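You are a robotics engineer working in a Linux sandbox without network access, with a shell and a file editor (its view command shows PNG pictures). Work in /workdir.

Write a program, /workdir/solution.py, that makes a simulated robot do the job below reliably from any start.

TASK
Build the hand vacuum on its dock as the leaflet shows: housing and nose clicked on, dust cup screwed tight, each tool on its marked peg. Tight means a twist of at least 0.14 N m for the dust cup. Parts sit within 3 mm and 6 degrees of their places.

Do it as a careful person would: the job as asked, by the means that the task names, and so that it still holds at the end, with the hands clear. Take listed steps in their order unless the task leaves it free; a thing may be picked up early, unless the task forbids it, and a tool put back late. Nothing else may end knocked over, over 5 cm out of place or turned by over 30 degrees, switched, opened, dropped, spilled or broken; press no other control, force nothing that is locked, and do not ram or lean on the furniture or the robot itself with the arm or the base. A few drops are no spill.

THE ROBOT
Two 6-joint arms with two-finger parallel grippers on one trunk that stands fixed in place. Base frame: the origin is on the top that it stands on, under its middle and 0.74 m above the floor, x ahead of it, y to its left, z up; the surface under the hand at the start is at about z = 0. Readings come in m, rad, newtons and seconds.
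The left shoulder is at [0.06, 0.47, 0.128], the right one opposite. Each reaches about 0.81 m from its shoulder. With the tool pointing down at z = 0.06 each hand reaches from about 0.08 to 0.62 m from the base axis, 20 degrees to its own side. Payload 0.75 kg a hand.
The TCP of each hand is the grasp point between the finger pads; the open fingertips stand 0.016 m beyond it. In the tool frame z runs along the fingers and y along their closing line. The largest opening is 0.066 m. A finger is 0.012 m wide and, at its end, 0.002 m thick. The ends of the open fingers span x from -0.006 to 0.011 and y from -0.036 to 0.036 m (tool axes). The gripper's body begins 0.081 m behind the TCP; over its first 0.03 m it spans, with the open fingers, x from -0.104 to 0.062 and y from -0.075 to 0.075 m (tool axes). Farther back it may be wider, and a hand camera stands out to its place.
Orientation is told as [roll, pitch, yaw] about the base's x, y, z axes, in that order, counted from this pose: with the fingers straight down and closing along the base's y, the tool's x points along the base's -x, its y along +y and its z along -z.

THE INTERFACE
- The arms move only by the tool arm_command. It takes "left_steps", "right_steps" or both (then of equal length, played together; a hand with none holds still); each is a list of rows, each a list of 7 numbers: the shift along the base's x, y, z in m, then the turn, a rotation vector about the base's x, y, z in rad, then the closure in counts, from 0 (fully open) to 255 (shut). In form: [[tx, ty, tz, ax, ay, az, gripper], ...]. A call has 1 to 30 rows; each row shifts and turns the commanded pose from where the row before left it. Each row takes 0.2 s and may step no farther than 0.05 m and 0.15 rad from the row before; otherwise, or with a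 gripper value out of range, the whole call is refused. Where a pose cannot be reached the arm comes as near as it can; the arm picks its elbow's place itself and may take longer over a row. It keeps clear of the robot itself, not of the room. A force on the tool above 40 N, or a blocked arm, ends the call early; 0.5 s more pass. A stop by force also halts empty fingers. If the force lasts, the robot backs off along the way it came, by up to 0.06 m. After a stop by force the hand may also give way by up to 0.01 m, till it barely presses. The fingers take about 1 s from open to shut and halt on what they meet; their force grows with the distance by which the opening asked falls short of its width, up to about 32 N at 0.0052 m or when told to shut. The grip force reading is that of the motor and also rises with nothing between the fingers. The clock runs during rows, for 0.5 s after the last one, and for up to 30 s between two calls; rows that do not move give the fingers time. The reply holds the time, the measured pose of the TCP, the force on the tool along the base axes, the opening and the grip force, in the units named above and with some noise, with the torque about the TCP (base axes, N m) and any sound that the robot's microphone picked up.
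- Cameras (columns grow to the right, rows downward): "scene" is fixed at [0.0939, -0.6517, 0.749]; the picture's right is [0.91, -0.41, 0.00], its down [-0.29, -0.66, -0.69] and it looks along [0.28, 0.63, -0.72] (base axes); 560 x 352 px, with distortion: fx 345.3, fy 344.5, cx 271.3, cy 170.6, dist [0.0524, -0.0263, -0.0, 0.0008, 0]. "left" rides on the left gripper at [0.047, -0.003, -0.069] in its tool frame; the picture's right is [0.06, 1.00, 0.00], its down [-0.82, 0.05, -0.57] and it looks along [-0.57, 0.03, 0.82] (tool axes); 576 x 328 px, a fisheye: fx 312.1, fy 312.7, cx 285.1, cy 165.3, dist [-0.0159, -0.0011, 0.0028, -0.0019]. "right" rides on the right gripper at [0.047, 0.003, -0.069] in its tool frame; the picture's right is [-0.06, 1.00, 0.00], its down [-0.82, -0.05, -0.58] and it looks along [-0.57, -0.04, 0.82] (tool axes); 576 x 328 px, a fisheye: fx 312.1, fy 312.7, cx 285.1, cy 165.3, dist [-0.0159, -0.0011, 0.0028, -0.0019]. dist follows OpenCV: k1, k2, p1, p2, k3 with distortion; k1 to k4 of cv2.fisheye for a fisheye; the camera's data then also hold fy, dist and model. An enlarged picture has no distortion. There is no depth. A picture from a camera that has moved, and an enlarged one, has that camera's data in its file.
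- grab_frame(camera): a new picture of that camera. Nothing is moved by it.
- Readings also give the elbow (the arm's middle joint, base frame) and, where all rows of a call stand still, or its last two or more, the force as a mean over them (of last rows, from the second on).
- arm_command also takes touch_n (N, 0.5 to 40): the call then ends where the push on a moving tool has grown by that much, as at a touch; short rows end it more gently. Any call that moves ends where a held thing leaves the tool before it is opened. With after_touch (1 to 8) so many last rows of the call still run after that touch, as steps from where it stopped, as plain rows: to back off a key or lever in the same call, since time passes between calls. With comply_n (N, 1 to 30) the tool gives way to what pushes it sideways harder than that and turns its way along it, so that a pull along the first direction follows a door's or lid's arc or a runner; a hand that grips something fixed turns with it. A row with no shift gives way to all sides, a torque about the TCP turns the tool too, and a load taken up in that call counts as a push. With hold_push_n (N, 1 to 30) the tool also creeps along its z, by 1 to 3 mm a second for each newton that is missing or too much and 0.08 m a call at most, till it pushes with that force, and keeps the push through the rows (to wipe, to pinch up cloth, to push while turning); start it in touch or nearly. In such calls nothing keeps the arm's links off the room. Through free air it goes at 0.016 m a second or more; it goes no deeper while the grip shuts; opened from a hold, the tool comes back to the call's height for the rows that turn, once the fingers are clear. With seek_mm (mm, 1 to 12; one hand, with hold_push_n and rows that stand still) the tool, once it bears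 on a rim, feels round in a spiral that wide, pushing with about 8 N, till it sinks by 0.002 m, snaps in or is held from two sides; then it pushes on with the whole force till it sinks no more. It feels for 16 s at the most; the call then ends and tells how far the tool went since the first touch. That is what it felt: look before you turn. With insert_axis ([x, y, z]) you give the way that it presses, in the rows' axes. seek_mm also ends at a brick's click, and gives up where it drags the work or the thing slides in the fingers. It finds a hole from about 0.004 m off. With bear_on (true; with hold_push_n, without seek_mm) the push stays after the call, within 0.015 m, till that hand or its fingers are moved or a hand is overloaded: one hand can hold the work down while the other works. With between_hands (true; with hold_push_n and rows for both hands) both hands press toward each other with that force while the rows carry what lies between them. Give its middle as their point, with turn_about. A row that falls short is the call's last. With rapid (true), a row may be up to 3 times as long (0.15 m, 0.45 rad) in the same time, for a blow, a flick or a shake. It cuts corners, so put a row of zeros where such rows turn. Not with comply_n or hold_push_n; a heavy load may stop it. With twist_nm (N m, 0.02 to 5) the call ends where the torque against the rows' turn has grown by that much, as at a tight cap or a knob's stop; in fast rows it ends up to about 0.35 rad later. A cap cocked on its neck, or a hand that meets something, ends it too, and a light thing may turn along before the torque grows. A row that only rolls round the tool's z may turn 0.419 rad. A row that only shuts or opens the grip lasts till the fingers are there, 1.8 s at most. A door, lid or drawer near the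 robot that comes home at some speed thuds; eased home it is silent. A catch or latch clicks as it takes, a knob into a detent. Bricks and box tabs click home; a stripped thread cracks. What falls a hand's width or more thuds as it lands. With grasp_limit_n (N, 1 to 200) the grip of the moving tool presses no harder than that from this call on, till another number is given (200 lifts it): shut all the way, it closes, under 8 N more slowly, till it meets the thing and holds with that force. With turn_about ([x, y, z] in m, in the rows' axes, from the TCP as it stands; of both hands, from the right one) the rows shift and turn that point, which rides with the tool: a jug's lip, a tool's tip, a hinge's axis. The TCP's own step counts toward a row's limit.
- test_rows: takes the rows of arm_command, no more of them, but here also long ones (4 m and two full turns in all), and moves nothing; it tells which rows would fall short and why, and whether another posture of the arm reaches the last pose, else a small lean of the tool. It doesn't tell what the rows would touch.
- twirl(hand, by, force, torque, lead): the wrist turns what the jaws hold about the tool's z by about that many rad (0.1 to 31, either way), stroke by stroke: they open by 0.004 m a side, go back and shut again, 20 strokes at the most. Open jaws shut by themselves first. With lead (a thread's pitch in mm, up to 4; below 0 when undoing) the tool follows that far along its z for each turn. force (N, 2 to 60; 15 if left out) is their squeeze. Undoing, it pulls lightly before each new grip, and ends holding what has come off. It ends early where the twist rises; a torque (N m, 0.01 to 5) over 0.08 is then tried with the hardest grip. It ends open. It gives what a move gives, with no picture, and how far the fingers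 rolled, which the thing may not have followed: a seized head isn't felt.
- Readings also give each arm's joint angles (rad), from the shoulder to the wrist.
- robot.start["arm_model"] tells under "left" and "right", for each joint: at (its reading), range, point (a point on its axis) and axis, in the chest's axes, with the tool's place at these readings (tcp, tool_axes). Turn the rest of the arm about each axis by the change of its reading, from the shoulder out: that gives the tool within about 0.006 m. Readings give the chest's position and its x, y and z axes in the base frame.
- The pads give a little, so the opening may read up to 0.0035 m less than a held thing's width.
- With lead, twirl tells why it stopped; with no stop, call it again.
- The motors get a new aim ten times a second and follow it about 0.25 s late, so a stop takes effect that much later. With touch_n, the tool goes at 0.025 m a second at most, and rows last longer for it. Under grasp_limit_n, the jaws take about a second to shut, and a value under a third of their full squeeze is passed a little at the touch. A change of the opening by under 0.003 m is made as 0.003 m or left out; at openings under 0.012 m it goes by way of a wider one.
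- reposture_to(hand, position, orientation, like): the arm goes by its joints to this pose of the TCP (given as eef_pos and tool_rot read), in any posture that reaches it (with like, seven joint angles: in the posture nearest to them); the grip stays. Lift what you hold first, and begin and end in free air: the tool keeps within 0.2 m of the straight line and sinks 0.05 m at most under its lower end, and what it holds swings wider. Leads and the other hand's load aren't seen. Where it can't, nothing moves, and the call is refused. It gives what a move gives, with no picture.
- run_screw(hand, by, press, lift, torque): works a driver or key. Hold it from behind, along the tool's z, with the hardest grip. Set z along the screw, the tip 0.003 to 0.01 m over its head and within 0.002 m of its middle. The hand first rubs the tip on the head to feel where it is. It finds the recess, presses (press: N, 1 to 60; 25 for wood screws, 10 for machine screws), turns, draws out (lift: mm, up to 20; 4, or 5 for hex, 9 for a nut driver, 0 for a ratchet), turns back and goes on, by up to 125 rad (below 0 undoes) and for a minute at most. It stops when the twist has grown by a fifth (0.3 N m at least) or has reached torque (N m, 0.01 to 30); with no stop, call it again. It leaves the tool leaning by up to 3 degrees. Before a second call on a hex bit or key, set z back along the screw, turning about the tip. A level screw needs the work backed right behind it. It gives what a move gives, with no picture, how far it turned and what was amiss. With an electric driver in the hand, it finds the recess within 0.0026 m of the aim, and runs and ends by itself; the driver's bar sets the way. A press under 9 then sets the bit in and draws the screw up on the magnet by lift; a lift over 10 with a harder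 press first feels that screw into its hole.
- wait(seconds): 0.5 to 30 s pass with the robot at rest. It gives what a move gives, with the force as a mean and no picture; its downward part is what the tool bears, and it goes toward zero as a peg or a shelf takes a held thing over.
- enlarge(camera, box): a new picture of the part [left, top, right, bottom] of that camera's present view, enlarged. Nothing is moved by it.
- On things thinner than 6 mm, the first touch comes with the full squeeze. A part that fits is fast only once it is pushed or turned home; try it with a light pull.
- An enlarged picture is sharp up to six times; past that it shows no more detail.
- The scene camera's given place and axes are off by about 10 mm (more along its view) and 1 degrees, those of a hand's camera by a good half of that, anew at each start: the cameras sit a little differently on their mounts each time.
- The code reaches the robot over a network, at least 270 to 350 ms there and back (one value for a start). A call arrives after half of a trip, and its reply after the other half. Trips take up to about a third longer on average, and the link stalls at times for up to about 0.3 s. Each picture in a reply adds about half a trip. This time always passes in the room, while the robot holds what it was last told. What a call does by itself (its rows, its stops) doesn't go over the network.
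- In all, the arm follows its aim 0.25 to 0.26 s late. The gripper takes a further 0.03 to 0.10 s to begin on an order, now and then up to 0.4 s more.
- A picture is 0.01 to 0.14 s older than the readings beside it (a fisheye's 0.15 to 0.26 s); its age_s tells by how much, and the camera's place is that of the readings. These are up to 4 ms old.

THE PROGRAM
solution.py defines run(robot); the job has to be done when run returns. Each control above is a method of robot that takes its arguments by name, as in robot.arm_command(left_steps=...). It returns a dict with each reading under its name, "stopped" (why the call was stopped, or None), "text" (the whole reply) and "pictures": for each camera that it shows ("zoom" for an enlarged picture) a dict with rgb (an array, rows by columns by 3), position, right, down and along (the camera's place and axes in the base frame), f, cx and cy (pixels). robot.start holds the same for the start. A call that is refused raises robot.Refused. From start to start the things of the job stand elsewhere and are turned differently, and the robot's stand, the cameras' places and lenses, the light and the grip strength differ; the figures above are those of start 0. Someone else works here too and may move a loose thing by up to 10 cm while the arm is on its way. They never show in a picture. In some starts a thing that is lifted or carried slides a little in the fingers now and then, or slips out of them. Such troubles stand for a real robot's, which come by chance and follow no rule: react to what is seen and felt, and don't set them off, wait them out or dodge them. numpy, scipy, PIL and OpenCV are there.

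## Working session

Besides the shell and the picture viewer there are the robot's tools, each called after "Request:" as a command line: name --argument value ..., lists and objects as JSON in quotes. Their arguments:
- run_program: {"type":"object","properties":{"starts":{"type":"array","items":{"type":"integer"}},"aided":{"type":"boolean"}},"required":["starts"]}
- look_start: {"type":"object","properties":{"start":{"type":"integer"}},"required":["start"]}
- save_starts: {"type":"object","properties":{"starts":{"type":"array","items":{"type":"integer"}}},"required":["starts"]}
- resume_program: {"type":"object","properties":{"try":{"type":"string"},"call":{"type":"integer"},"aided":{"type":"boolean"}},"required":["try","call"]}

Start 0 reads:
t: 0.0
left_eef_pos: [0.2962, 0.1944, 0.3001]
left_tool_rot: [0.012, 0.012, 0.0]
left_contact_force: [0.1, 0.1, 0.5]
left_moment: [0.0, -0.01, 0.0]
left_grip_width: 0.0661
left_grasp_force: 0.2
left_joint angles: [0.86, 0.056, 0.0, 1.26, 0.003, 1.843, 0.859]
left_elbow: [0.1101, 0.4121, 0.424]
right_eef_pos: [0.3403, -0.087, 0.2257]
right_tool_rot: [-0.017, 0.016, 0.011]
right_contact_force: [0.3, 0.1, 0.1]
right_moment: [0.0, 0.0, -0.02]
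right_grip_width: 0.0661
right_grasp_force: 0.1
right_joint angles: [0.937, 0.449, 0.0, 0.946, 0.002, 1.772, 0.929]
right_elbow: [0.1689, -0.3219, 0.373]
chest position: [0.0001, -0.0001, 0.1281]
chest axes: [[1.0, 0.0004, 0.0], [-0.0004, 1.0, 0.0], [0.0, 0.0, 1.0]]
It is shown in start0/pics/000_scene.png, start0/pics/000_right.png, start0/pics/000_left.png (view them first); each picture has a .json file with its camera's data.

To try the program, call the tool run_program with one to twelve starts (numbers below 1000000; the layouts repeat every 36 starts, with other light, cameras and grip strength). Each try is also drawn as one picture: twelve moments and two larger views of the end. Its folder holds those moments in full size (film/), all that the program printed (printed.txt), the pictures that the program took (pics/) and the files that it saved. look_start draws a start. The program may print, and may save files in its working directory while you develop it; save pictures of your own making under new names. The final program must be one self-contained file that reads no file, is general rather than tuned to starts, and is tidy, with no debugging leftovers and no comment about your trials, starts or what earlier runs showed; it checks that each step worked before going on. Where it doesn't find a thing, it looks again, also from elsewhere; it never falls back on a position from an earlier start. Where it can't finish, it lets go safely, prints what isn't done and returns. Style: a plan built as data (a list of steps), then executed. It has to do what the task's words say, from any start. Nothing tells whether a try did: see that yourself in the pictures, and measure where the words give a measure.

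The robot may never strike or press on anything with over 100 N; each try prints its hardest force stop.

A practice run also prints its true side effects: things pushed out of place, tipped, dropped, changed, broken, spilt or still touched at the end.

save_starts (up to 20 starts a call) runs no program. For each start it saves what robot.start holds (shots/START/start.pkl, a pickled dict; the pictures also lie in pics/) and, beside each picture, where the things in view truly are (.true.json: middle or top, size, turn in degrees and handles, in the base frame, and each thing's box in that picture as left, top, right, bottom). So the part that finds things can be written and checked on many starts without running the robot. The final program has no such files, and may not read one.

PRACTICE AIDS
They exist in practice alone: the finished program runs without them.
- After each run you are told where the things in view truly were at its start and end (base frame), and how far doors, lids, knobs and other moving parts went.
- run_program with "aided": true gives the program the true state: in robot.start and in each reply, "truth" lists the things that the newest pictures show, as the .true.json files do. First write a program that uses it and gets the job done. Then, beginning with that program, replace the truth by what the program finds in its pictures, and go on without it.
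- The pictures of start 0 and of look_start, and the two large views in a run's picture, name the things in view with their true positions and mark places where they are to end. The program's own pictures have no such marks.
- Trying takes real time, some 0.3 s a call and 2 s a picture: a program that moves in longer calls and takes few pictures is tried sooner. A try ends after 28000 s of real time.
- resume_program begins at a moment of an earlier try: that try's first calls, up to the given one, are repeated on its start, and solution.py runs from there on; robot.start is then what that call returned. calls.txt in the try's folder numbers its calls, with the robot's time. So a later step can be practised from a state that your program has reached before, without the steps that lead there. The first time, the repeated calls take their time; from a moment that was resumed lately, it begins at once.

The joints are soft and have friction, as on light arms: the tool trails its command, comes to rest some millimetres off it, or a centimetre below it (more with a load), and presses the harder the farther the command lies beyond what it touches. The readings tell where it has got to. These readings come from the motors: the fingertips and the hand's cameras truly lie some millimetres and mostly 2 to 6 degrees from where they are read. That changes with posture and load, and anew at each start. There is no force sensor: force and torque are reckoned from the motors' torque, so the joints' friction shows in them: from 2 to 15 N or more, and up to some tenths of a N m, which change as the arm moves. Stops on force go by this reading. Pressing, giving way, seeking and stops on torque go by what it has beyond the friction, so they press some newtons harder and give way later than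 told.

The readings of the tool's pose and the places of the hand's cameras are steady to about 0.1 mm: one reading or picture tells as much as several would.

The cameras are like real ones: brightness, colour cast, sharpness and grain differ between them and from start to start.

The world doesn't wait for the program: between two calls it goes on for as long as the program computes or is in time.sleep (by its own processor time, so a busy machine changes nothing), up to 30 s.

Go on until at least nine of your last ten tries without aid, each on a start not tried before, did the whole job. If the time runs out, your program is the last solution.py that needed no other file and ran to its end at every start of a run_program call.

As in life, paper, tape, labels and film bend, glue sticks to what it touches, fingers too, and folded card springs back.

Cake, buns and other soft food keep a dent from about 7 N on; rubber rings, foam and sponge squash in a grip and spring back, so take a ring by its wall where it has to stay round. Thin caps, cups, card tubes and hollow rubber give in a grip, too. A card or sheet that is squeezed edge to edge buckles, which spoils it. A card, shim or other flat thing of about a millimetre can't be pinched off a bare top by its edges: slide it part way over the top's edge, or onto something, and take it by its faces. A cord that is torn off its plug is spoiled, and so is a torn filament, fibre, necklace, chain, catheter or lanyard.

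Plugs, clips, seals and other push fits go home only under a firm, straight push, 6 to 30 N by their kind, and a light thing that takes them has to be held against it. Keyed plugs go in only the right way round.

```bash
cd /workdir; ls -laR . | head -50; nproc; free -g; python3 -c "import sys, numpy, scipy, cv2, PIL; print(sys.version, numpy.__version__, scipy.__version__, cv2.__version__, PIL.__version__)"; pip list 2>/dev/null
```

```text
.:
total 16
drwxr-xr-x  4 agent agent 4096 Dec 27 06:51 .
drwxr-xr-x 22 root  root  4096 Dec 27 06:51 ..
drwxr-xr-x  2 agent agent 4096 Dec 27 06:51 pics
drwxr-xr-x  3 agent agent 4096 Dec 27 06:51 start0

./pics:
total 8
drwxr-xr-x 2 agent agent 4096 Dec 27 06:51 .
drwxr-xr-x 4 agent agent 4096 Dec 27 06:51 ..

./start0:
total 12
drwxr-xr-x 3 agent agent 4096 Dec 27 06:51 .
drwxr-xr-x 4 agent agent 4096 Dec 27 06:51 ..
drwxr-xr-x 2 agent agent 4096 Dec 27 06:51 pics

./start0/pics:
total 804
drwxr-xr-x 2 agent agent   4096 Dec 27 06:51 .
drwxr-xr-x 3 agent agent   4096 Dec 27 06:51 ..
-rw-r--r-- 1 agent agent    276 Jan  1  1970 000_left.json
-rw-r--r-- 1 agent agent 240968 Jan  1  1970 000_left.png
-rw-r--r-- 1 agent agent    278 Jan  1  1970 000_right.json
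-rw-r--r-- 1 agent agent 239359 Jan  1  1970 000_right.png
-rw-r--r-- 1 agent agent    271 Jan  1  1970 000_scene.json
-rw-r--r-- 1 agent agent 316877 Jan  1  1970 000_scene.png
2
               total        used        free      shared  buff/cache   available
Mem:               3           0           3           0           0           3
Swap:              0           0           0
3.13.15 (main, Aug  5 2026, 12:25:43) [GCC 15.3.0] 2.3.5 1.16.1 4.12.0 12.3.0
```

View /workdir/start0/pics/000_scene.png

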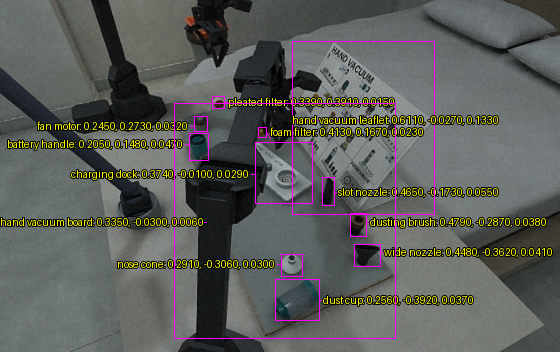

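View /workdir/start0/pics/000_right.png

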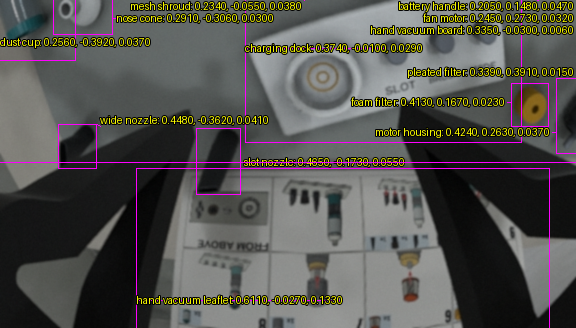

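View /workdir/start0/pics/000_left.png

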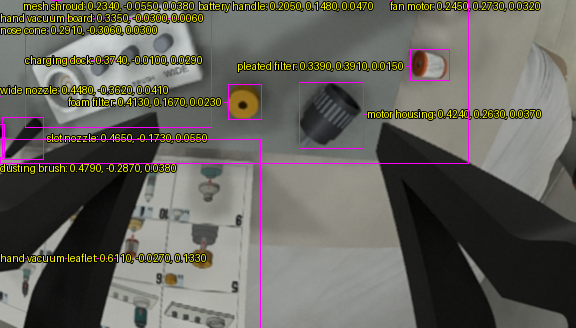

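Request:
save_starts --starts '[0,1,2,3,4,5,6,7,8,9,10,11,12,13,14,15,16,17,18,19]'

```text
shots/0: start.pkl, pics/000_scene.true.json, pics/000_right.true.json, pics/000_left.true.json
shots/1: start.pkl, pics/000_scene.true.json, pics/000_right.true.json, pics/000_left.true.json
shots/2: start.pkl, pics/000_scene.true.json, pics/000_right.true.json, pics/000_left.true.json
shots/3: start.pkl, pics/000_scene.true.json, pics/000_right.true.json, pics/000_left.true.json
shots/4: start.pkl, pics/000_scene.true.json, pics/000_right.true.json, pics/000_left.true.json
shots/5: start.pkl, pics/000_scene.true.json, pics/000_right.true.json, pics/000_left.true.json
shots/6: start.pkl, pics/000_scene.true.json, pics/000_right.true.json, pics/000_left.true.json
shots/7: start.pkl, pics/000_scene.true.json, pics/000_right.true.json, pics/000_left.true.json
shots/8: start.pkl, pics/000_scene.true.json, pics/000_right.true.json, pics/000_left.true.json
shots/9: start.pkl, pics/000_scene.true.json, pics/000_right.true.json, pics/000_left.true.json
shots/10: start.pkl, pics/000_scene.true.json, pics/000_right.true.json, pics/000_left.true.json
shots/11: start.pkl, pics/000_scene.true.json, pics/000_right.true.json, pics/000_left.true.json
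shots/12: start.pkl, pics/000_scene.true.json, pics/000_right.true.json, pics/000_left.true.json
shots/13: start.pkl, pics/000_scene.true.json, pics/000_right.true.json, pics/000_left.true.json
shots/14: start.pkl, pics/000_scene.true.json, pics/000_right.true.json, pics/000_left.true.json
shots/15: start.pkl, pics/000_scene.true.json, pics/000_right.true.json, pics/000_left.true.json
shots/16: start.pkl, pics/000_scene.true.json, pics/000_right.true.json, pics/000_left.true.json
shots/17: start.pkl, pics/000_scene.true.json, pics/000_right.true.json, pics/000_left.true.json
shots/18: start.pkl, pics/000_scene.true.json, pics/000_right.true.json, pics/000_left.true.json
shots/19: start.pkl, pics/000_scene.true.json, pics/000_right.true.json, pics/000_left.true.json
```

```bash
cd /workdir; cat start0/pics/*.json; ls -R shots | head -30
```

```text
{"position": [0.2501, 0.1916, 0.3687], "right": [-0.0609, 0.9981, 0.0138], "down": [0.8246, 0.0425, 0.5641], "along": [0.5624, 0.0457, -0.8256], "f": 312.1, "cx": 285.1, "cy": 165.3, "fy": 312.7, "dist": [-0.0159, -0.0011, 0.0028, -0.0019], "model": "fisheye", "age_s": 0.204}{"position": [0.2933, -0.083, 0.2948], "right": [0.0474, 0.9987, -0.0177], "down": [0.8263, -0.0292, 0.5625], "along": [0.5612, -0.0412, -0.8266], "f": 312.1, "cx": 285.1, "cy": 165.3, "fy": 312.7, "dist": [-0.0159, -0.0011, 0.0028, -0.0019], "model": "fisheye", "age_s": 0.219}{"position": [0.0939, -0.6517, 0.749], "right": [0.9143, -0.4051, 0.0], "down": [-0.2916, -0.6583, -0.694], "along": [0.2811, 0.6345, -0.72], "f": 345.3, "cx": 271.3, "cy": 170.6, "fy": 344.5, "dist": [0.0524, -0.0263, -0.0, 0.0008, 0], "model": "radial", "age_s": 0.051}shots:
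0
1
10
11
12
13
14
15
16
17
18
19
2
3
4
5
6
7
8
9

shots/0:
pics
start.pkl

shots/0/pics:
000_left.json
000_left.png
000_left.true.json
```

```bash
cd /workdir; cat shots/0/pics/000_scene.true.json; echo; python3 -c "
import pickle
d=pickle.load(open('shots/0/start.pkl','rb'))
for k,v in d.items():
    if k=='pictures':
        for c,p in v.items(): print(c,{a:(b if a!='rgb' else b.shape) for a,b in p.items()})
    else: print(k,':',v)
"
```

```text
{"time_s": 0.0, "things": [{"name": "charging dock", "centre": [0.374, -0.01, 0.029], "size": [0.24, 0.1, 0.034], "yaw": 107.0, "tilt": 0, "foot_top_z": [0.012, 0.046], "box": [255, 142, 312, 203]}, {"name": "battery handle", "centre": [0.205, 0.148, 0.047], "size": [0.05, 0.05, 0.07], "yaw": -112.0, "tilt": 0, "foot_top_z": [0.012, 0.082], "box": [189, 133, 208, 160]}, {"name": "fan motor", "centre": [0.245, 0.273, 0.032], "size": [0.041, 0.041, 0.04], "yaw": -54.0, "tilt": 0, "foot_top_z": [0.012, 0.052], "box": [194, 116, 207, 131]}, {"name": "foam filter", "centre": [0.413, 0.167, 0.023], "size": [0.037, 0.037, 0.022], "yaw": -151.0, "tilt": 0, "foot_top_z": [0.012, 0.034], "box": [258, 127, 266, 137]}, {"name": "pleated filter", "centre": [0.339, 0.391, 0.015], "size": [0.033, 0.033, 0.036], "yaw": -177.0, "tilt": 94, "foot_top_z": [-0.009, 0.039], "box": [212, 96, 224, 108]}, {"name": "mesh shroud", "centre": [0.234, -0.055, 0.038], "size": [0.043, 0.043, 0.052], "yaw": 13.0, "tilt": 0, "foot_top_z": [0.012, 0.064]}, {"name": "slot nozzle", "centre": [0.465, -0.173, 0.055], "size": [0.026, 0.026, 0.085], "yaw": -172.0, "tilt": 0, "foot_top_z": [0.012, 0.097], "box": [322, 177, 334, 205]}, {"name": "dusting brush", "centre": [0.479, -0.287, 0.038], "size": [0.034, 0.034, 0.052], "yaw": 177.0, "tilt": 0, "foot_top_z": [0.012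, 0.064], "box": [350, 213, 366, 236]}, {"name": "wide nozzle", "centre": [0.448, -0.362, 0.041], "size": [0.026, 0.056, 0.058], "yaw": 59.0, "tilt": 0, "foot_top_z": [0.012, 0.07], "box": [354, 244, 380, 266]}, {"name": "motor housing", "centre": [0.424, 0.263, 0.037], "size": [0.05, 0.05, 0.082], "yaw": -27.0, "tilt": 90, "foot_top_z": [0.012, 0.062]}, {"name": "dust cup", "centre": [0.256, -0.392, 0.037], "size": [0.05, 0.05, 0.087], "yaw": 170.0, "tilt": 90, "foot_top_z": [0.012, 0.062], "box": [275, 279, 319, 320]}, {"name": "nose cone", "centre": [0.291, -0.306, 0.03], "size": [0.048, 0.048, 0.036], "yaw": 12.0, "tilt": 0, "foot_top_z": [0.012, 0.048], "box": [281, 254, 302, 276]}, {"name": "hand vacuum board", "centre": [0.335, -0.03, 0.006], "size": [0.78, 0.32, 0.012], "yaw": -90.0, "tilt": 0, "foot_top_z": [0.0, 0.012], "box": [174, 103, 395, 338]}, {"name": "hand vacuum leaflet", "centre": [0.611, -0.027, 0.133], "size": [0.42, 0.193, 0.265], "yaw": -90.0, "tilt": 0, "foot_top_z": [0.0, 0.265], "box": [292, 41, 434, 214]}]}
stopped : None
text : t: 0.0
left_eef_pos: [0.2962, 0.1944, 0.3001]
left_tool_rot: [0.012, 0.012, 0.0]
left_contact_force: [0.1, 0.1, 0.5]
left_moment: [0.0, -0.01, 0.0]
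left_grip_width: 0.0661
left_grasp_force: 0.2
left_joint angles: [0.86, 0.056, 0.0, 1.26, 0.003, 1.843, 0.859]
left_elbow: [0.1101, 0.4121, 0.424]
right_eef_pos: [0.3403, -0.087, 0.2257]
right_tool_rot: [-0.017, 0.016, 0.011]
right_contact_force: [0.3, 0.1, 0.1]
right_moment: [0.0, 0.0, -0.02]
right_grip_width: 0.0661
right_grasp_force: 0.1
right_joint angles: [0.937, 0.449, 0.0, 0.946, 0.002, 1.772, 0.929]
right_elbow: [0.1689, -0.3219, 0.373]
chest position: [0.0001, -0.0001, 0.1281]
chest axes: [[1.0, 0.0004, 0.0], [-0.0004, 1.0, 0.0], [0.0, 0.0, 1.0]]
t : 0.0
left_eef_pos : [0.2962, 0.1944, 0.3001]
left_tool_rot : [0.012, 0.012, 0.0]
left_contact_force : [0.1, 0.1, 0.5]
left_moment : [0.0, -0.01, 0.0]
left_grip_width : 0.0661
left_grasp_force : 0.2
left_joint angles : [0.86, 0.056, 0.0, 1.26, 0.003, 1.843, 0.859]
left_elbow : [0.1101, 0.4121, 0.424]
right_eef_pos : [0.3403, -0.087, 0.2257]
right_tool_rot : [-0.017, 0.016, 0.011]
right_contact_force : [0.3, 0.1, 0.1]
right_moment : [0.0, 0.0, -0.02]
right_grip_width : 0.0661
right_grasp_force : 0.1
right_joint angles : [0.937, 0.449, 0.0, 0.946, 0.002, 1.772, 0.929]
right_elbow : [0.1689, -0.3219, 0.373]
chest position : [0.0001, -0.0001, 0.1281]
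chest axes : [[1.0, 0.0004, 0.0], [-0.0004, 1.0, 0.0], [0.0, 0.0, 1.0]]
scene {'position': array([ 0.0939, -0.6517,  0.749 ]), 'right': array([ 0.9143, -0.4051,  0.    ]), 'down': array([-0.2916, -0.6583, -0.694 ]), 'along': array([ 0.2811,  0.6345, -0.72  ]), 'f': 345.3, 'cx': 271.3, 'cy': 170.6, 'fy': 344.5, 'dist': array([ 0.0524, -0.0263, -0.    ,  0.0008,  0.    ]), 'model': 'radial', 'age_s': 0.051, 'rgb': (352, 560, 3)}
right {'position': array([ 0.2933, -0.083 ,  0.2948]), 'right': array([ 0.0474,  0.9987, -0.0177]), 'down': array([ 0.8263, -0.0292,  0.5625]), 'along': array([ 0.5612, -0.0412, -0.8266]), 'f': 312.1, 'cx': 285.1, 'cy': 165.3, 'fy': 312.7, 'dist': array([-0.0159, -0.0011,  0.0028, -0.0019]), 'model': 'fisheye', 'age_s': 0.219, 'rgb': (328, 576, 3)}
left {'position': array([0.2501, 0.1916, 0.3687]), 'right': array([-0.0609,  0.9981,  0.0138]), 'down': array([0.8246, 0.0425, 0.5641]), 'along': array([ 0.5624,  0.0457, -0.8256]), 'f': 312.1, 'cx': 285.1, 'cy': 165.3, 'fy': 312.7, 'dist': array([-0.0159, -0.0011,  0.0028, -0.0019]), 'model': 'fisheye', 'age_s': 0.204, 'rgb': (328, 576, 3)}
arm_model : {'left': {'at': [0.86045, 0.05637, 0.0, 1.2596, 0.00279, 1.84359, 0.8594], 'range': [[-3.05433, 3.05433], [-1.81514, 1.22173], [0.0, 0.0], [0.03491, 3.10669], [-3.05433, 3.05433], [-1.8326, 2.19911], [-3.05433, 3.05433]], 'point': [[0.06, 0.47, -0.048], [0.06, 0.47, 0.0], [0.06, 0.47, 0.0], [0.1098, 0.4121, 0.2962], [0.236, 0.2654, 0.3466], [0.2991, 0.192, 0.3718], [0.2976, 0.1932, 0.2671]], 'axis': [[0.0, 0.0, -1.0], [0.7582, 0.652, 0.0], [0.0, 0.0, 0.0], [0.7582, 0.652, 0.0], [-0.631, 0.7337, -0.2521], [0.7587, 0.6515, -0.0028], [0.0138, -0.0118, 0.9998]], 'slides': [False, False, False, False, False, False, False], 'tcp': [0.2964, 0.1943, 0.1721], 'tool_axes':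 [[-0.9999, 0.0011, 0.013], [0.0012, 0.9999, 0.0117], [-0.013, 0.0118, -0.9998]]}, 'right': {'at': [0.93811, 0.44838, 0.0, 0.94562, 0.00209, 1.77133, 0.92817], 'range': [[-3.05433, 3.05433], [-1.81514, 1.22173], [0.0, 0.0], [0.03491, 3.10669], [-3.05433, 3.05433], [-1.8326, 2.19911], [-3.05433, 3.05433]], 'point': [[0.06, -0.47, -0.048], [0.06, -0.47, 0.0], [0.06, -0.47, 0.0], [0.1686, -0.3218, 0.2446], [0.2851, -0.1631, 0.2797], [0.3433, -0.0837, 0.2973], [0.3416, -0.0856, 0.1926]], 'axis': [[0.0, 0.0, 1.0], [-0.8064, 0.5913, 0.0], [0.0, 0.0, 0.0], [-0.8064, 0.5913, 0.0], [0.5821, 0.7939, 0.1759], [-0.8066, 0.591, 0.0021], [-0.0157, -0.0179, -0.9997]], 'slides': [False, False, False, False, False, False, False], 'tcp': [0.3402, -0.0872, 0.0976], 'tool_axes': [[-0.9998, -0.0093, 0.0151], [-0.0096, 0.9998, -0.0177], [-0.0149, -0.0179, -0.9997]]}}
```

```bash
cd /workdir; mkdir -p tmp; python3 -c "
import cv2, numpy as np
for j in range(2):
    ims=[cv2.imread(f'shots/{i}/pics/000_scene.png') for i in range(j*9,j*9+9)]
    cv2.imwrite(f'tmp/m{j}.png',np.vstack([np.hstack(ims[k*3:k*3+3]) for k in range(3)]))
"
```

```text
(no output)
```

View /workdir/tmp/m0.png

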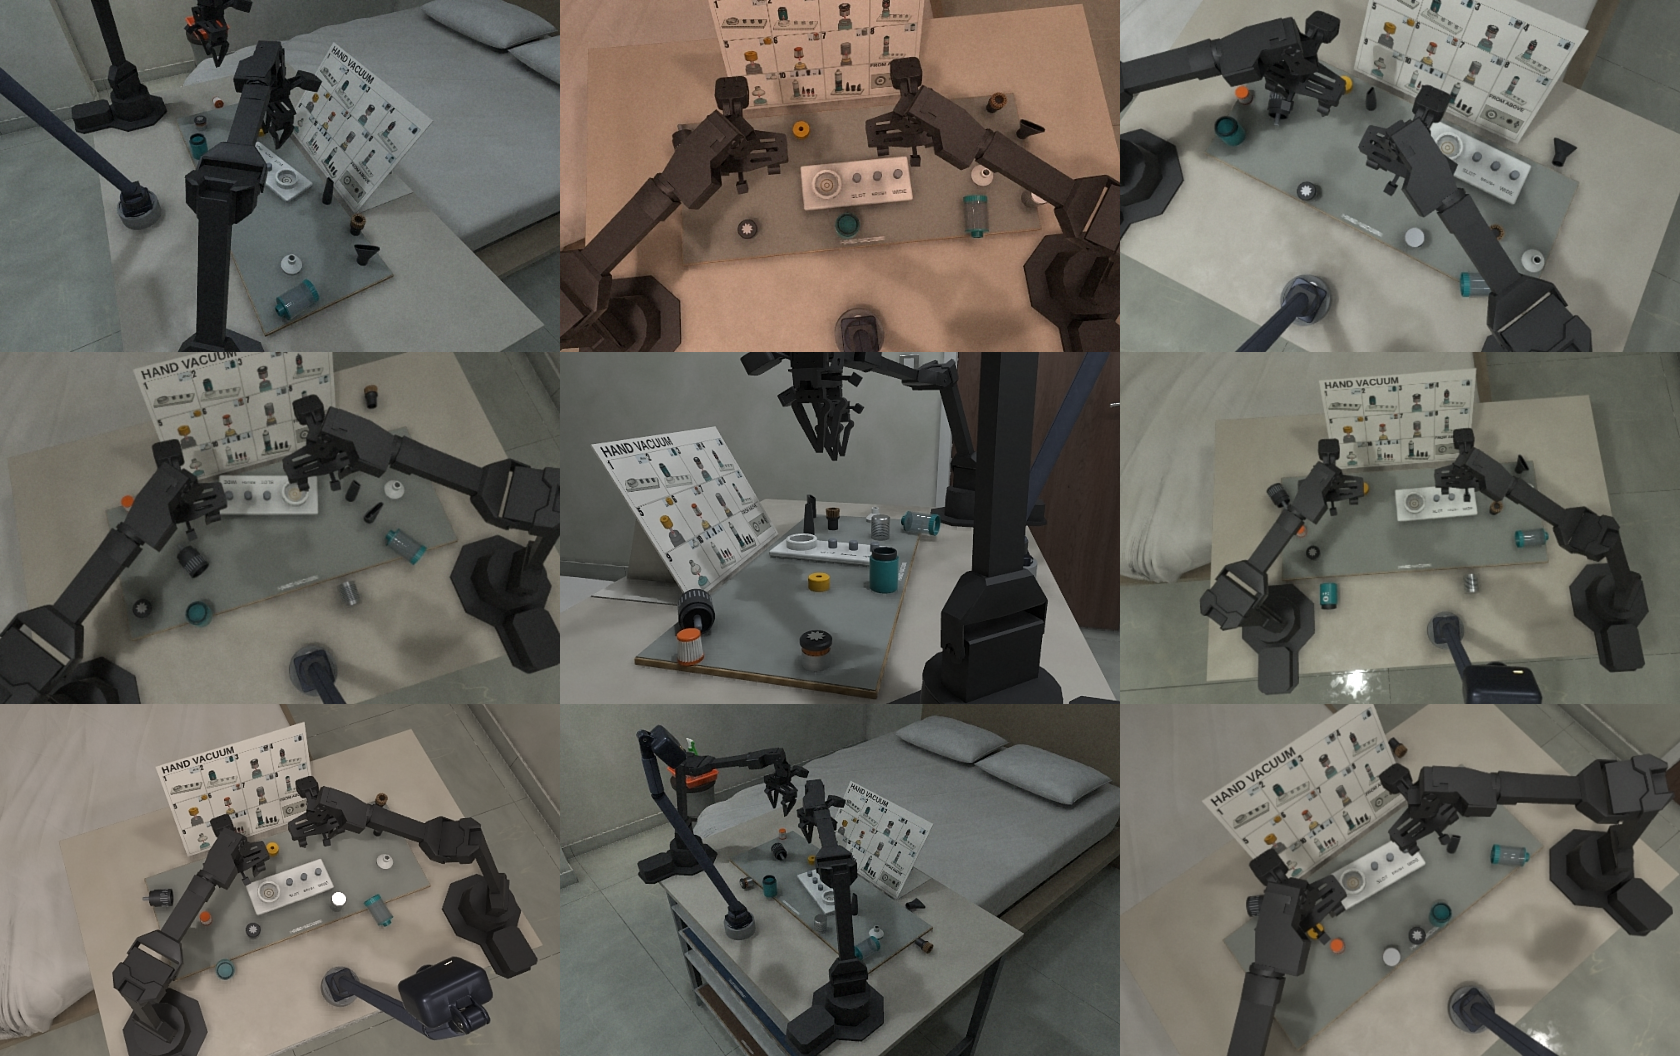

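Request:
save_starts --starts '[20,21,22,23,24,25,26,27,28,29,30,31,32,33,34,35]'

```text
shots/20: start.pkl, pics/000_scene.true.json, pics/000_right.true.json, pics/000_left.true.json
shots/21: start.pkl, pics/000_scene.true.json, pics/000_right.true.json, pics/000_left.true.json
shots/22: start.pkl, pics/000_scene.true.json, pics/000_right.true.json, pics/000_left.true.json
shots/23: start.pkl, pics/000_scene.true.json, pics/000_right.true.json, pics/000_left.true.json
shots/24: start.pkl, pics/000_scene.true.json, pics/000_right.true.json, pics/000_left.true.json
shots/25: start.pkl, pics/000_scene.true.json, pics/000_right.true.json, pics/000_left.true.json
shots/26: start.pkl, pics/000_scene.true.json, pics/000_right.true.json, pics/000_left.true.json
shots/27: start.pkl, pics/000_scene.true.json, pics/000_right.true.json, pics/000_left.true.json
shots/28: start.pkl, pics/000_scene.true.json, pics/000_right.true.json, pics/000_left.true.json
shots/29: start.pkl, pics/000_scene.true.json, pics/000_right.true.json, pics/000_left.true.json
shots/30: start.pkl, pics/000_scene.true.json, pics/000_right.true.json, pics/000_left.true.json
shots/31: start.pkl, pics/000_scene.true.json, pics/000_right.true.json, pics/000_left.true.json
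shots/32: start.pkl, pics/000_scene.true.json, pics/000_right.true.json, pics/000_left.true.json
shots/33: start.pkl, pics/000_scene.true.json, pics/000_right.true.json, pics/000_left.true.json
shots/34: start.pkl, pics/000_scene.true.json, pics/000_right.true.json, pics/000_left.true.json
shots/35: start.pkl, pics/000_scene.true.json, pics/000_right.true.json, pics/000_left.true.json
```

```bash
cd /workdir; cat > tmp/tab.py <<'E'
import json,glob,collections,pickle
T=collections.defaultdict(dict)
for s in range(36):
    for f in glob.glob(f'shots/{s}/pics/*.true.json'):
        for t in json.load(open(f))['things']:
            T[t['name']][s]=t
for n in T:
    print(n)
    for s in range(36):
        t=T[n].get(s)
        if t: print('  ',s,t['centre'],t['size'],t['yaw'],t['tilt'],t['foot_top_z'],{k:v for k,v in t.items() if k not in('name','centre','size','yaw','tilt','foot_top_z','box')} or '')
        else: print('  ',s,None)
E
python3 tmp/tab.py | awk '/^[a-z]/{n++} n<=5'
```

```text
charging dock
   0 [0.374, -0.01, 0.029] [0.24, 0.1, 0.034] 107.0 0 [0.012, 0.046] 
   1 [0.315, -0.03, 0.029] [0.24, 0.1, 0.034] -90.0 0 [0.012, 0.046] 
   2 [0.427, -0.187, 0.029] [0.24, 0.1, 0.034] -90.0 0 [0.012, 0.046] 
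   3 [0.413, -0.026, 0.029] [0.24, 0.1, 0.034] 73.0 0 [0.012, 0.046] 
   4 [0.344, -0.036, 0.029] [0.24, 0.1, 0.034] 177.0 0 [0.012, 0.046] 
   5 [0.377, -0.008, 0.029] [0.24, 0.1, 0.034] -89.0 0 [0.012, 0.046] 
   6 [0.315, 0.02, 0.029] [0.24, 0.1, 0.034] -90.0 0 [0.012, 0.046] 
   7 [0.327, -0.042, 0.029] [0.24, 0.1, 0.034] 77.0 0 [0.012, 0.046] 
   8 [0.395, -0.037, 0.029] [0.24, 0.1, 0.034] -98.0 0 [0.012, 0.046] 
   9 [0.393, -0.026, 0.029] [0.24, 0.1, 0.034] 118.0 0 [0.012, 0.046] 
   10 [0.404, 0.031, 0.029] [0.24, 0.1, 0.034] -91.0 0 [0.012, 0.046] 
   11 [0.359, -0.146, 0.029] [0.24, 0.1, 0.034] -178.0 0 [0.012, 0.046] 
   12 [0.315, -0.03, 0.029] [0.24, 0.1, 0.034] -90.0 0 [0.012, 0.046] 
   13 [0.315, -0.03, 0.029] [0.24, 0.1, 0.034] -90.0 0 [0.012, 0.046] 
   14 [0.343, -0.05, 0.029] [0.24, 0.1, 0.034] 88.0 0 [0.012, 0.046] 
   15 [0.305, -0.014, 0.029] [0.24, 0.1, 0.034] -91.0 0 [0.012, 0.046] 
   16 [0.332, 0.009, 0.029] [0.24, 0.1, 0.034] 172.0 0 [0.012, 0.046] 
   17 [0.311, 0.091, 0.029] [0.24, 0.1, 0.034] -90.0 0 [0.012, 0.046] 
   18 [0.309, -0.085, 0.029] [0.24, 0.1, 0.034] -94.0 0 [0.012, 0.046] 
   19 [0.315, -0.03, 0.029] [0.24, 0.1, 0.034] -90.0 0 [0.012, 0.046] 
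   20 [0.315, -0.03, 0.029] [0.24, 0.1, 0.034] -90.0 0 [0.012, 0.046] 
   21 [0.308, -0.02, 0.029] [0.24, 0.1, 0.034] -90.0 0 [0.012, 0.046] 
   22 [0.403, -0.07, 0.029] [0.24, 0.1, 0.034] -83.0 0 [0.012, 0.046] 
   23 [0.315, -0.03, 0.029] [0.24, 0.1, 0.034] -90.0 0 [0.012, 0.046] 
   24 [0.315, -0.03, 0.029] [0.24, 0.1, 0.034] -90.0 0 [0.012, 0.046] 
   25 [0.316, 0.01, 0.029] [0.24, 0.1, 0.034] 7.0 0 [0.012, 0.046] 
   26 [0.315, -0.03, 0.029] [0.24, 0.1, 0.034] -90.0 0 [0.012, 0.046] 
   27 [0.329, 0.019, 0.029] [0.24, 0.1, 0.034] -176.0 0 [0.012, 0.046] 
   28 [0.304, -0.03, 0.029] [0.24, 0.1, 0.034] -89.0 0 [0.012, 0.046] 
   29 [0.352, -0.038, 0.029] [0.24, 0.1, 0.034] -72.0 0 [0.012, 0.046] 
   30 [0.306, -0.026, 0.029] [0.24, 0.1, 0.034] -90.0 0 [0.012, 0.046] 
   31 [0.371, -0.056, 0.029] [0.24, 0.1, 0.034] 2.0 0 [0.012, 0.046] 
   32 [0.315, -0.03, 0.029] [0.24, 0.1, 0.034] -90.0 0 [0.012, 0.046] 
   33 [0.377, -0.046, 0.029] [0.24, 0.1, 0.034] -94.0 0 [0.012, 0.046] 
   34 [0.312, -0.014, 0.029] [0.24, 0.1, 0.034] -90.0 0 [0.012, 0.046] 
   35 [0.315, -0.03, 0.029] [0.24, 0.1, 0.034] -90.0 0 [0.012, 0.046] 
battery handle
   0 [0.205, 0.148, 0.047] [0.05, 0.05, 0.07] -112.0 0 [0.012, 0.082] 
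   1 [0.219, 0.001, 0.047] [0.05, 0.05, 0.07] -165.0 0 [0.012, 0.082] 
   2 [0.24, 0.32, 0.047] [0.05, 0.05, 0.07] -162.0 0 [0.012, 0.082] 
   3 [0.181, 0.2, 0.047] [0.05, 0.05, 0.07] 134.0 0 [0.012, 0.082] 
   4 [0.211, 0.111, 0.047] [0.05, 0.05, 0.07] 17.0 0 [0.012, 0.082] 
   5 [0.117, 0.322, 0.025] [0.05, 0.05, 0.07] 89.0 90 [-0.005, 0.054] 
   6 [0.149, 0.273, 0.04] [0.05, 0.05, 0.07] -36.0 18 [-0.004, 0.084] 
   7 [0.178, 0.077, 0.047] [0.05, 0.05, 0.07] 103.0 0 [0.012, 0.082] 
   8 [0.205, -0.084, 0.047] [0.05, 0.05, 0.07] -84.0 0 [0.012, 0.082] 
   9 [0.204, 0.134, 0.047] [0.05, 0.05, 0.07] -94.0 0 [0.012, 0.082] 
   10 [0.208, 0.117, 0.047] [0.05, 0.05, 0.07] 126.0 0 [0.012, 0.082] 
   11 [0.2, -0.035, 0.047] [0.05, 0.05, 0.07] 141.0 0 [0.012, 0.082] 
   12 [0.116, 0.163, 0.025] [0.05, 0.05, 0.07] -84.0 90 [-0.005, 0.054] 
   13 [0.189, 0.148, 0.047] [0.05, 0.05, 0.07] -29.0 0 [0.012, 0.082] 
   14 [0.133, 0.188, 0.025] [0.05, 0.05, 0.07] 87.0 90 [-0.01, 0.059] 
   15 [0.192, 0.318, 0.047] [0.05, 0.05, 0.07] -172.0 0 [0.012, 0.082] 
   16 [0.182, 0.218, 0.047] [0.05, 0.05, 0.07] -137.0 0 [0.012, 0.082] 
   17 [0.222, 0.359, 0.047] [0.05, 0.05, 0.07] 87.0 0 [0.012, 0.082] 
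   18 [0.205, 0.301, 0.047] [0.05, 0.05, 0.07] 163.0 0 [0.012, 0.082] 
   19 [0.25, 0.141, 0.047] [0.05, 0.05, 0.07] -162.0 0 [0.012, 0.082] 
   20 [0.185, 0.253, 0.047] [0.05, 0.05, 0.07] -108.0 0 [0.012, 0.082] 
   21 [0.207, 0.14, 0.047] [0.05, 0.05, 0.07] -83.0 0 [0.012, 0.082] 
   22 [0.221, 0.071, 0.047] [0.05, 0.05, 0.07] 30.0 0 [0.012, 0.082] 
   23 [0.185, 0.171, 0.047] [0.05, 0.05, 0.07] -68.0 0 [0.012, 0.082] 
   24 [0.184, 0.218, 0.047] [0.05, 0.05, 0.07] -45.0 0 [0.012, 0.082] 
   25 [0.204, 0.155, 0.047] [0.05, 0.05, 0.07] -17.0 0 [0.012, 0.082] 
   26 [0.218, 0.31, 0.047] [0.05, 0.05, 0.07] -140.0 0 [0.012, 0.082] 
   27 [0.276, 0.26, 0.047] [0.05, 0.05, 0.07] -52.0 0 [0.012, 0.082] 
   28 [0.184, 0.149, 0.047] [0.05, 0.05, 0.07] 153.0 0 [0.012, 0.082] 
   29 [0.262, 0.343, 0.047] [0.05, 0.05, 0.07] 165.0 0 [0.012, 0.082] 
   30 [0.216, 0.218, 0.047] [0.05, 0.05, 0.07] 180.0 0 [0.012, 0.082] 
   31 [0.186, 0.285, 0.047] [0.05, 0.05, 0.07] 4.0 0 [0.012, 0.082] 
   32 [0.281, 0.146, 0.047] [0.05, 0.05, 0.07] -86.0 0 [0.012, 0.082] 
   33 [0.213, -0.044, 0.047] [0.05, 0.05, 0.07] -86.0 0 [0.012, 0.082] 
   34 [0.12, 0.173, 0.025] [0.05, 0.05, 0.07] -95.0 90 [-0.01, 0.059] 
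   35 [0.209, -0.079, 0.047] [0.05, 0.05, 0.07] -170.0 0 [0.012, 0.082] 
fan motor
   0 [0.245, 0.273, 0.032] [0.041, 0.041, 0.04] -54.0 0 [0.012, 0.052] 
   1 [0.234, 0.211, 0.032] [0.041, 0.041, 0.04] -166.0 0 [0.012, 0.052] 
   2 [0.197, 0.106, 0.032] [0.041, 0.041, 0.04] -100.0 0 [0.012, 0.052] 
   3 [0.23, 0.314, 0.032] [0.041, 0.041, 0.04] 140.0 0 [0.012, 0.052] 
   4 [0.258, 0.373, 0.032] [0.041, 0.041, 0.04] 52.0 0 [0.012, 0.052] 
   5 [0.243, 0.361, 0.032] [0.041, 0.041, 0.04] -126.0 0 [0.012, 0.052] 
   6 [0.223, 0.166, 0.032] [0.041, 0.041, 0.04] 70.0 0 [0.012, 0.052] 
   7 [0.14, 0.179, 0.02] [0.041, 0.041, 0.04] 51.0 85 [-0.005, 0.044] 
   8 [0.201, -0.009, 0.032] [0.041, 0.041, 0.04] 18.0 0 [0.012, 0.052] 
   9 [0.211, 0.068, 0.032] [0.041, 0.041, 0.04] -16.0 0 [0.012, 0.052] 
   10 [0.266, 0.315, 0.032] [0.041, 0.041, 0.04] 146.0 0 [0.012, 0.052] 
   11 [0.247, 0.289, 0.032] [0.041, 0.041, 0.04] 25.0 0 [0.012, 0.052] 
   12 [0.242, 0.17, 0.032] [0.041, 0.041, 0.04] -22.0 0 [0.012, 0.052] 
   13 [0.2, -0.063, 0.032] [0.041, 0.041, 0.04] -28.0 0 [0.012, 0.052] 
   14 [0.258, 0.35, 0.032] [0.041, 0.041, 0.04] 127.0 0 [0.012, 0.052] 
   15 [0.174, 0.104, 0.032] [0.041, 0.041, 0.04] -160.0 0 [0.012, 0.052] 
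   16 [0.257, 0.117, 0.032] [0.041, 0.041, 0.04] 27.0 0 [0.012, 0.052] 
   17 [0.245, 0.461, 0.032] [0.041, 0.041, 0.04] -33.0 0 [0.012, 0.052] 
   18 [0.179, 0.085, 0.032] [0.041, 0.041, 0.04] 176.0 0 [0.012, 0.052] 
   19 [0.269, 0.263, 0.032] [0.041, 0.041, 0.04] 171.0 0 [0.012, 0.052] 
   20 [0.262, 0.274, 0.032] [0.041, 0.041, 0.04] 77.0 0 [0.012, 0.052] 
   21 [0.132, 0.26, 0.02] [0.041, 0.041, 0.04] 92.0 85 [-0.011, 0.05] 
   22 [0.212, -0.099, 0.032] [0.041, 0.041, 0.04] -9.0 0 [0.012, 0.052] 
   23 [0.206, 0.284, 0.032] [0.041, 0.041, 0.04] 80.0 0 [0.012, 0.052] 
   24 [0.208, 0.021, 0.032] [0.041, 0.041, 0.04] 72.0 0 [0.012, 0.052] 
   25 [0.251, 0.258, 0.032] [0.041, 0.041, 0.04] -136.0 0 [0.012, 0.052] 
   26 [0.152, 0.21, 0.024] [0.041, 0.041, 0.04] 102.0 18 [-0.002, 0.051] 
   27 [0.255, 0.387, 0.032] [0.041, 0.041, 0.04] 165.0 0 [0.012, 0.052] 
   28 [0.189, 0.266, 0.032] [0.041, 0.041, 0.04] -70.0 0 [0.012, 0.052] 
   29 [0.185, 0.276, 0.032] [0.041, 0.041, 0.04] 17.0 0 [0.012, 0.052] 
   30 [0.195, 0.288, 0.032] [0.041, 0.041, 0.04] 65.0 0 [0.012, 0.052] 
   31 [0.131, 0.071, 0.019] [0.041, 0.041, 0.04] 71.0 85 [-0.007, 0.045] 
   32 [0.243, 0.301, 0.032] [0.041, 0.041, 0.04] 40.0 0 [0.012, 0.052] 
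   33 [0.231, 0.253, 0.032] [0.041, 0.041, 0.04] -138.0 0 [0.012, 0.052] 
   34 [0.275, 0.155, 0.032] [0.041, 0.041, 0.04] 11.0 0 [0.012, 0.052] 
   35 [0.135, 0.087, 0.02] [0.041, 0.041, 0.04] 90.0 85 [-0.007, 0.047] 
foam filter
   0 [0.413, 0.167, 0.023] [0.037, 0.037, 0.022] -151.0 0 [0.012, 0.034] 
   1 [0.449, 0.08, 0.023] [0.037, 0.037, 0.022] 28.0 0 [0.012, 0.034] 
   2 [0.458, 0.155, 0.023] [0.037, 0.037, 0.022] 60.0 0 [0.012, 0.034] 
   3 [0.442, 0.179, 0.023] [0.037, 0.037, 0.022] 177.0 0 [0.012, 0.034] 
   4 [0.321, 0.137, 0.023] [0.037, 0.037, 0.022] 9.0 0 [0.012, 0.034] 
   5 [0.435, 0.21, 0.023] [0.037, 0.037, 0.022] -61.0 0 [0.012, 0.034] 
   6 [0.444, 0.025, 0.023] [0.037, 0.037, 0.022] 136.0 0 [0.012, 0.034] 
   7 [0.414, 0.123, 0.023] [0.037, 0.037, 0.022] 64.0 0 [0.012, 0.034] 
   8 [0.365, 0.17, 0.023] [0.037, 0.037, 0.022] -90.0 0 [0.012, 0.034] 
   9 [0.438, 0.146, 0.023] [0.037, 0.037, 0.022] -64.0 0 [0.012, 0.034] 
   10 [0.445, -0.153, 0.023] [0.037, 0.037, 0.022] 151.0 0 [0.012, 0.034] 
   11 [0.458, 0.149, 0.023] [0.037, 0.037, 0.022] 37.0 0 [0.012, 0.034] 
   12 [0.454, -0.008, 0.023] [0.037, 0.037, 0.022] 163.0 0 [0.012, 0.034] 
   13 [0.403, 0.064, 0.023] [0.037, 0.037, 0.022] -162.0 0 [0.012, 0.034] 
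   14 [0.404, 0.177, 0.023] [0.037, 0.037, 0.022] 151.0 0 [0.012, 0.034] 
   15 [0.319, 0.154, 0.023] [0.037, 0.037, 0.022] -166.0 0 [0.012, 0.034] 
   16 [0.304, -0.092, 0.023] [0.037, 0.037, 0.022] 175.0 0 [0.012, 0.034] 
   17 [0.443, 0.287, 0.023] [0.037, 0.037, 0.022] 84.0 0 [0.012, 0.034] 
   18 [0.427, 0.062, 0.023] [0.037, 0.037, 0.022] 161.0 0 [0.012, 0.034] 
   19 [0.453, 0.024, 0.023] [0.037, 0.037, 0.022] -104.0 0 [0.012, 0.034] 
   20 [0.398, 0.04, 0.023] [0.037, 0.037, 0.022] -6.0 0 [0.012, 0.034] 
   21 [0.431, 0.051, 0.023] [0.037, 0.037, 0.022] 165.0 0 [0.012, 0.034] 
   22 [0.401, 0.186, 0.023] [0.037, 0.037, 0.022] -157.0 0 [0.012, 0.034] 
   23 [0.43, -0.083, 0.023] [0.037, 0.037, 0.022] -19.0 0 [0.012, 0.034] 
   24 [0.444, -0.023, 0.023] [0.037, 0.037, 0.022] 70.0 0 [0.012, 0.034] 
   25 [0.439, 0.167, 0.023] [0.037, 0.037, 0.022] -65.0 0 [0.012, 0.034] 
   26 [0.405, -0.111, 0.023] [0.037, 0.037, 0.022] -37.0 0 [0.012, 0.034] 
   27 [0.375, 0.227, 0.023] [0.037, 0.037, 0.022] 96.0 0 [0.012, 0.034] 
   28 [0.453, 0.09, 0.023] [0.037, 0.037, 0.022] 121.0 0 [0.012, 0.034] 
   29 [0.43, 0.151, 0.023] [0.037, 0.037, 0.022] -150.0 0 [0.012, 0.034] 
   30 [0.405, 0.067, 0.023] [0.037, 0.037, 0.022] -23.0 0 [0.012, 0.034] 
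   31 [0.379, 0.131, 0.023] [0.037, 0.037, 0.022] 48.0 0 [0.012, 0.034] 
   32 [0.4, 0.135, 0.023] [0.037, 0.037, 0.022] 107.0 0 [0.012, 0.034] 
   33 [0.322, 0.162, 0.023] [0.037, 0.037, 0.022] -107.0 0 [0.012, 0.034] 
   34 [0.433, 0.176, 0.023] [0.037, 0.037, 0.022] 77.0 0 [0.012, 0.034] 
   35 [0.414, 0.056, 0.023] [0.037, 0.037, 0.022] -81.0 0 [0.012, 0.034] 
pleated filter
   0 [0.339, 0.391, 0.015] [0.033, 0.033, 0.036] -177.0 94 [-0.009, 0.039] 
   1 [0.373, 0.324, 0.03] [0.033, 0.033, 0.036] -74.0 0 [0.012, 0.048] 
   2 [0.33, 0.343, 0.03] [0.033, 0.033, 0.036] 136.0 0 [0.012, 0.048] 
   3 [0.485, 0.296, 0.03] [0.033, 0.033, 0.036] 90.0 0 [0.012, 0.048] 
   4 [0.42, 0.397, 0.03] [0.033, 0.033, 0.036] -105.0 0 [0.012, 0.048] 
   5 [0.316, 0.399, 0.03] [0.033, 0.033, 0.036] -80.0 0 [0.012, 0.048] 
   6 [0.307, 0.278, 0.03] [0.033, 0.033, 0.036] -92.0 0 [0.012, 0.048] 
   7 [0.428, 0.343, 0.03] [0.033, 0.033, 0.036] -144.0 0 [0.012, 0.048] 
   8 [0.302, 0.151, 0.03] [0.033, 0.033, 0.036] 0.0 0 [0.012, 0.048] 
   9 [0.403, 0.3, 0.03] [0.033, 0.033, 0.036] -113.0 0 [0.012, 0.048] 
   10 [0.447, 0.265, 0.03] [0.033, 0.033, 0.036] -178.0 0 [0.012, 0.048] 
   11 [0.346, 0.236, 0.03] [0.033, 0.033, 0.036] -110.0 0 [0.012, 0.048] 
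   12 [0.477, 0.252, 0.03] [0.033, 0.033, 0.036] -175.0 0 [0.012, 0.048] 
   13 [0.482, 0.248, 0.03] [0.033, 0.033, 0.036] -98.0 0 [0.012, 0.048] 
   14 [0.374, 0.259, 0.03] [0.033, 0.033, 0.036] 11.0 0 [0.012, 0.048] 
   15 [0.378, 0.359, 0.03] [0.033, 0.033, 0.036] 44.0 0 [0.012, 0.048] 
   16 [0.416, 0.301, 0.03] [0.033, 0.033, 0.036] -126.0 0 [0.012, 0.048] 
   17 [0.458, 0.438, 0.03] [0.033, 0.033, 0.036] 45.0 0 [0.012, 0.048] 
   18 [0.454, 0.234, 0.03] [0.033, 0.033, 0.036] -36.0 0 [0.012, 0.048] 
   19 [0.328, 0.229, 0.03] [0.033, 0.033, 0.036] 41.0 0 [0.012, 0.048] 
   20 [0.374, 0.22, 0.03] [0.033, 0.033, 0.036] -40.0 0 [0.012, 0.048] 
   21 [0.456, 0.304, 0.03] [0.033, 0.033, 0.036] 55.0 0 [0.012, 0.048] 
   22 [0.439, 0.278, 0.03] [0.033, 0.033, 0.036] -81.0 0 [0.012, 0.048] 
   23 [0.32, 0.335, 0.03] [0.033, 0.033, 0.036] 172.0 0 [0.012, 0.048] 
   24 [0.411, 0.289, 0.03] [0.033, 0.033, 0.036] -124.0 0 [0.012, 0.048] 
   25 [0.431, 0.286, 0.03] [0.033, 0.033, 0.036] 5.0 0 [0.012, 0.048] 
   26 [0.376, 0.4, 0.015] [0.033, 0.033, 0.036] 2.0 94 [-0.009, 0.039] 
   27 [0.285, 0.19, 0.03] [0.033, 0.033, 0.036] -175.0 0 [0.012, 0.048] 
   28 [0.314, 0.313, 0.03] [0.033, 0.033, 0.036] -138.0 0 [0.012, 0.048] 
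   29 [0.539, 0.273, 0.015] [0.033, 0.033, 0.036] 91.0 94 [-0.005, 0.036] 
   30 [0.443, 0.223, 0.03] [0.033, 0.033, 0.036] 28.0 0 [0.012, 0.048] 
   31 [0.428, 0.202, 0.03] [0.033, 0.033, 0.036] 54.0 0 [0.012, 0.048] 
   32 [0.41, 0.312, 0.03] [0.033, 0.033, 0.036] 128.0 0 [0.012, 0.048] 
   33 [0.349, 0.336, 0.03] [0.033, 0.033, 0.036] 38.0 0 [0.012, 0.048] 
   34 [0.316, 0.222, 0.03] [0.033, 0.033, 0.036] 146.0 0 [0.012, 0.048] 
   35 [0.466, 0.278, 0.03] [0.033, 0.033, 0.036] -4.0 0 [0.012, 0.048] 
```

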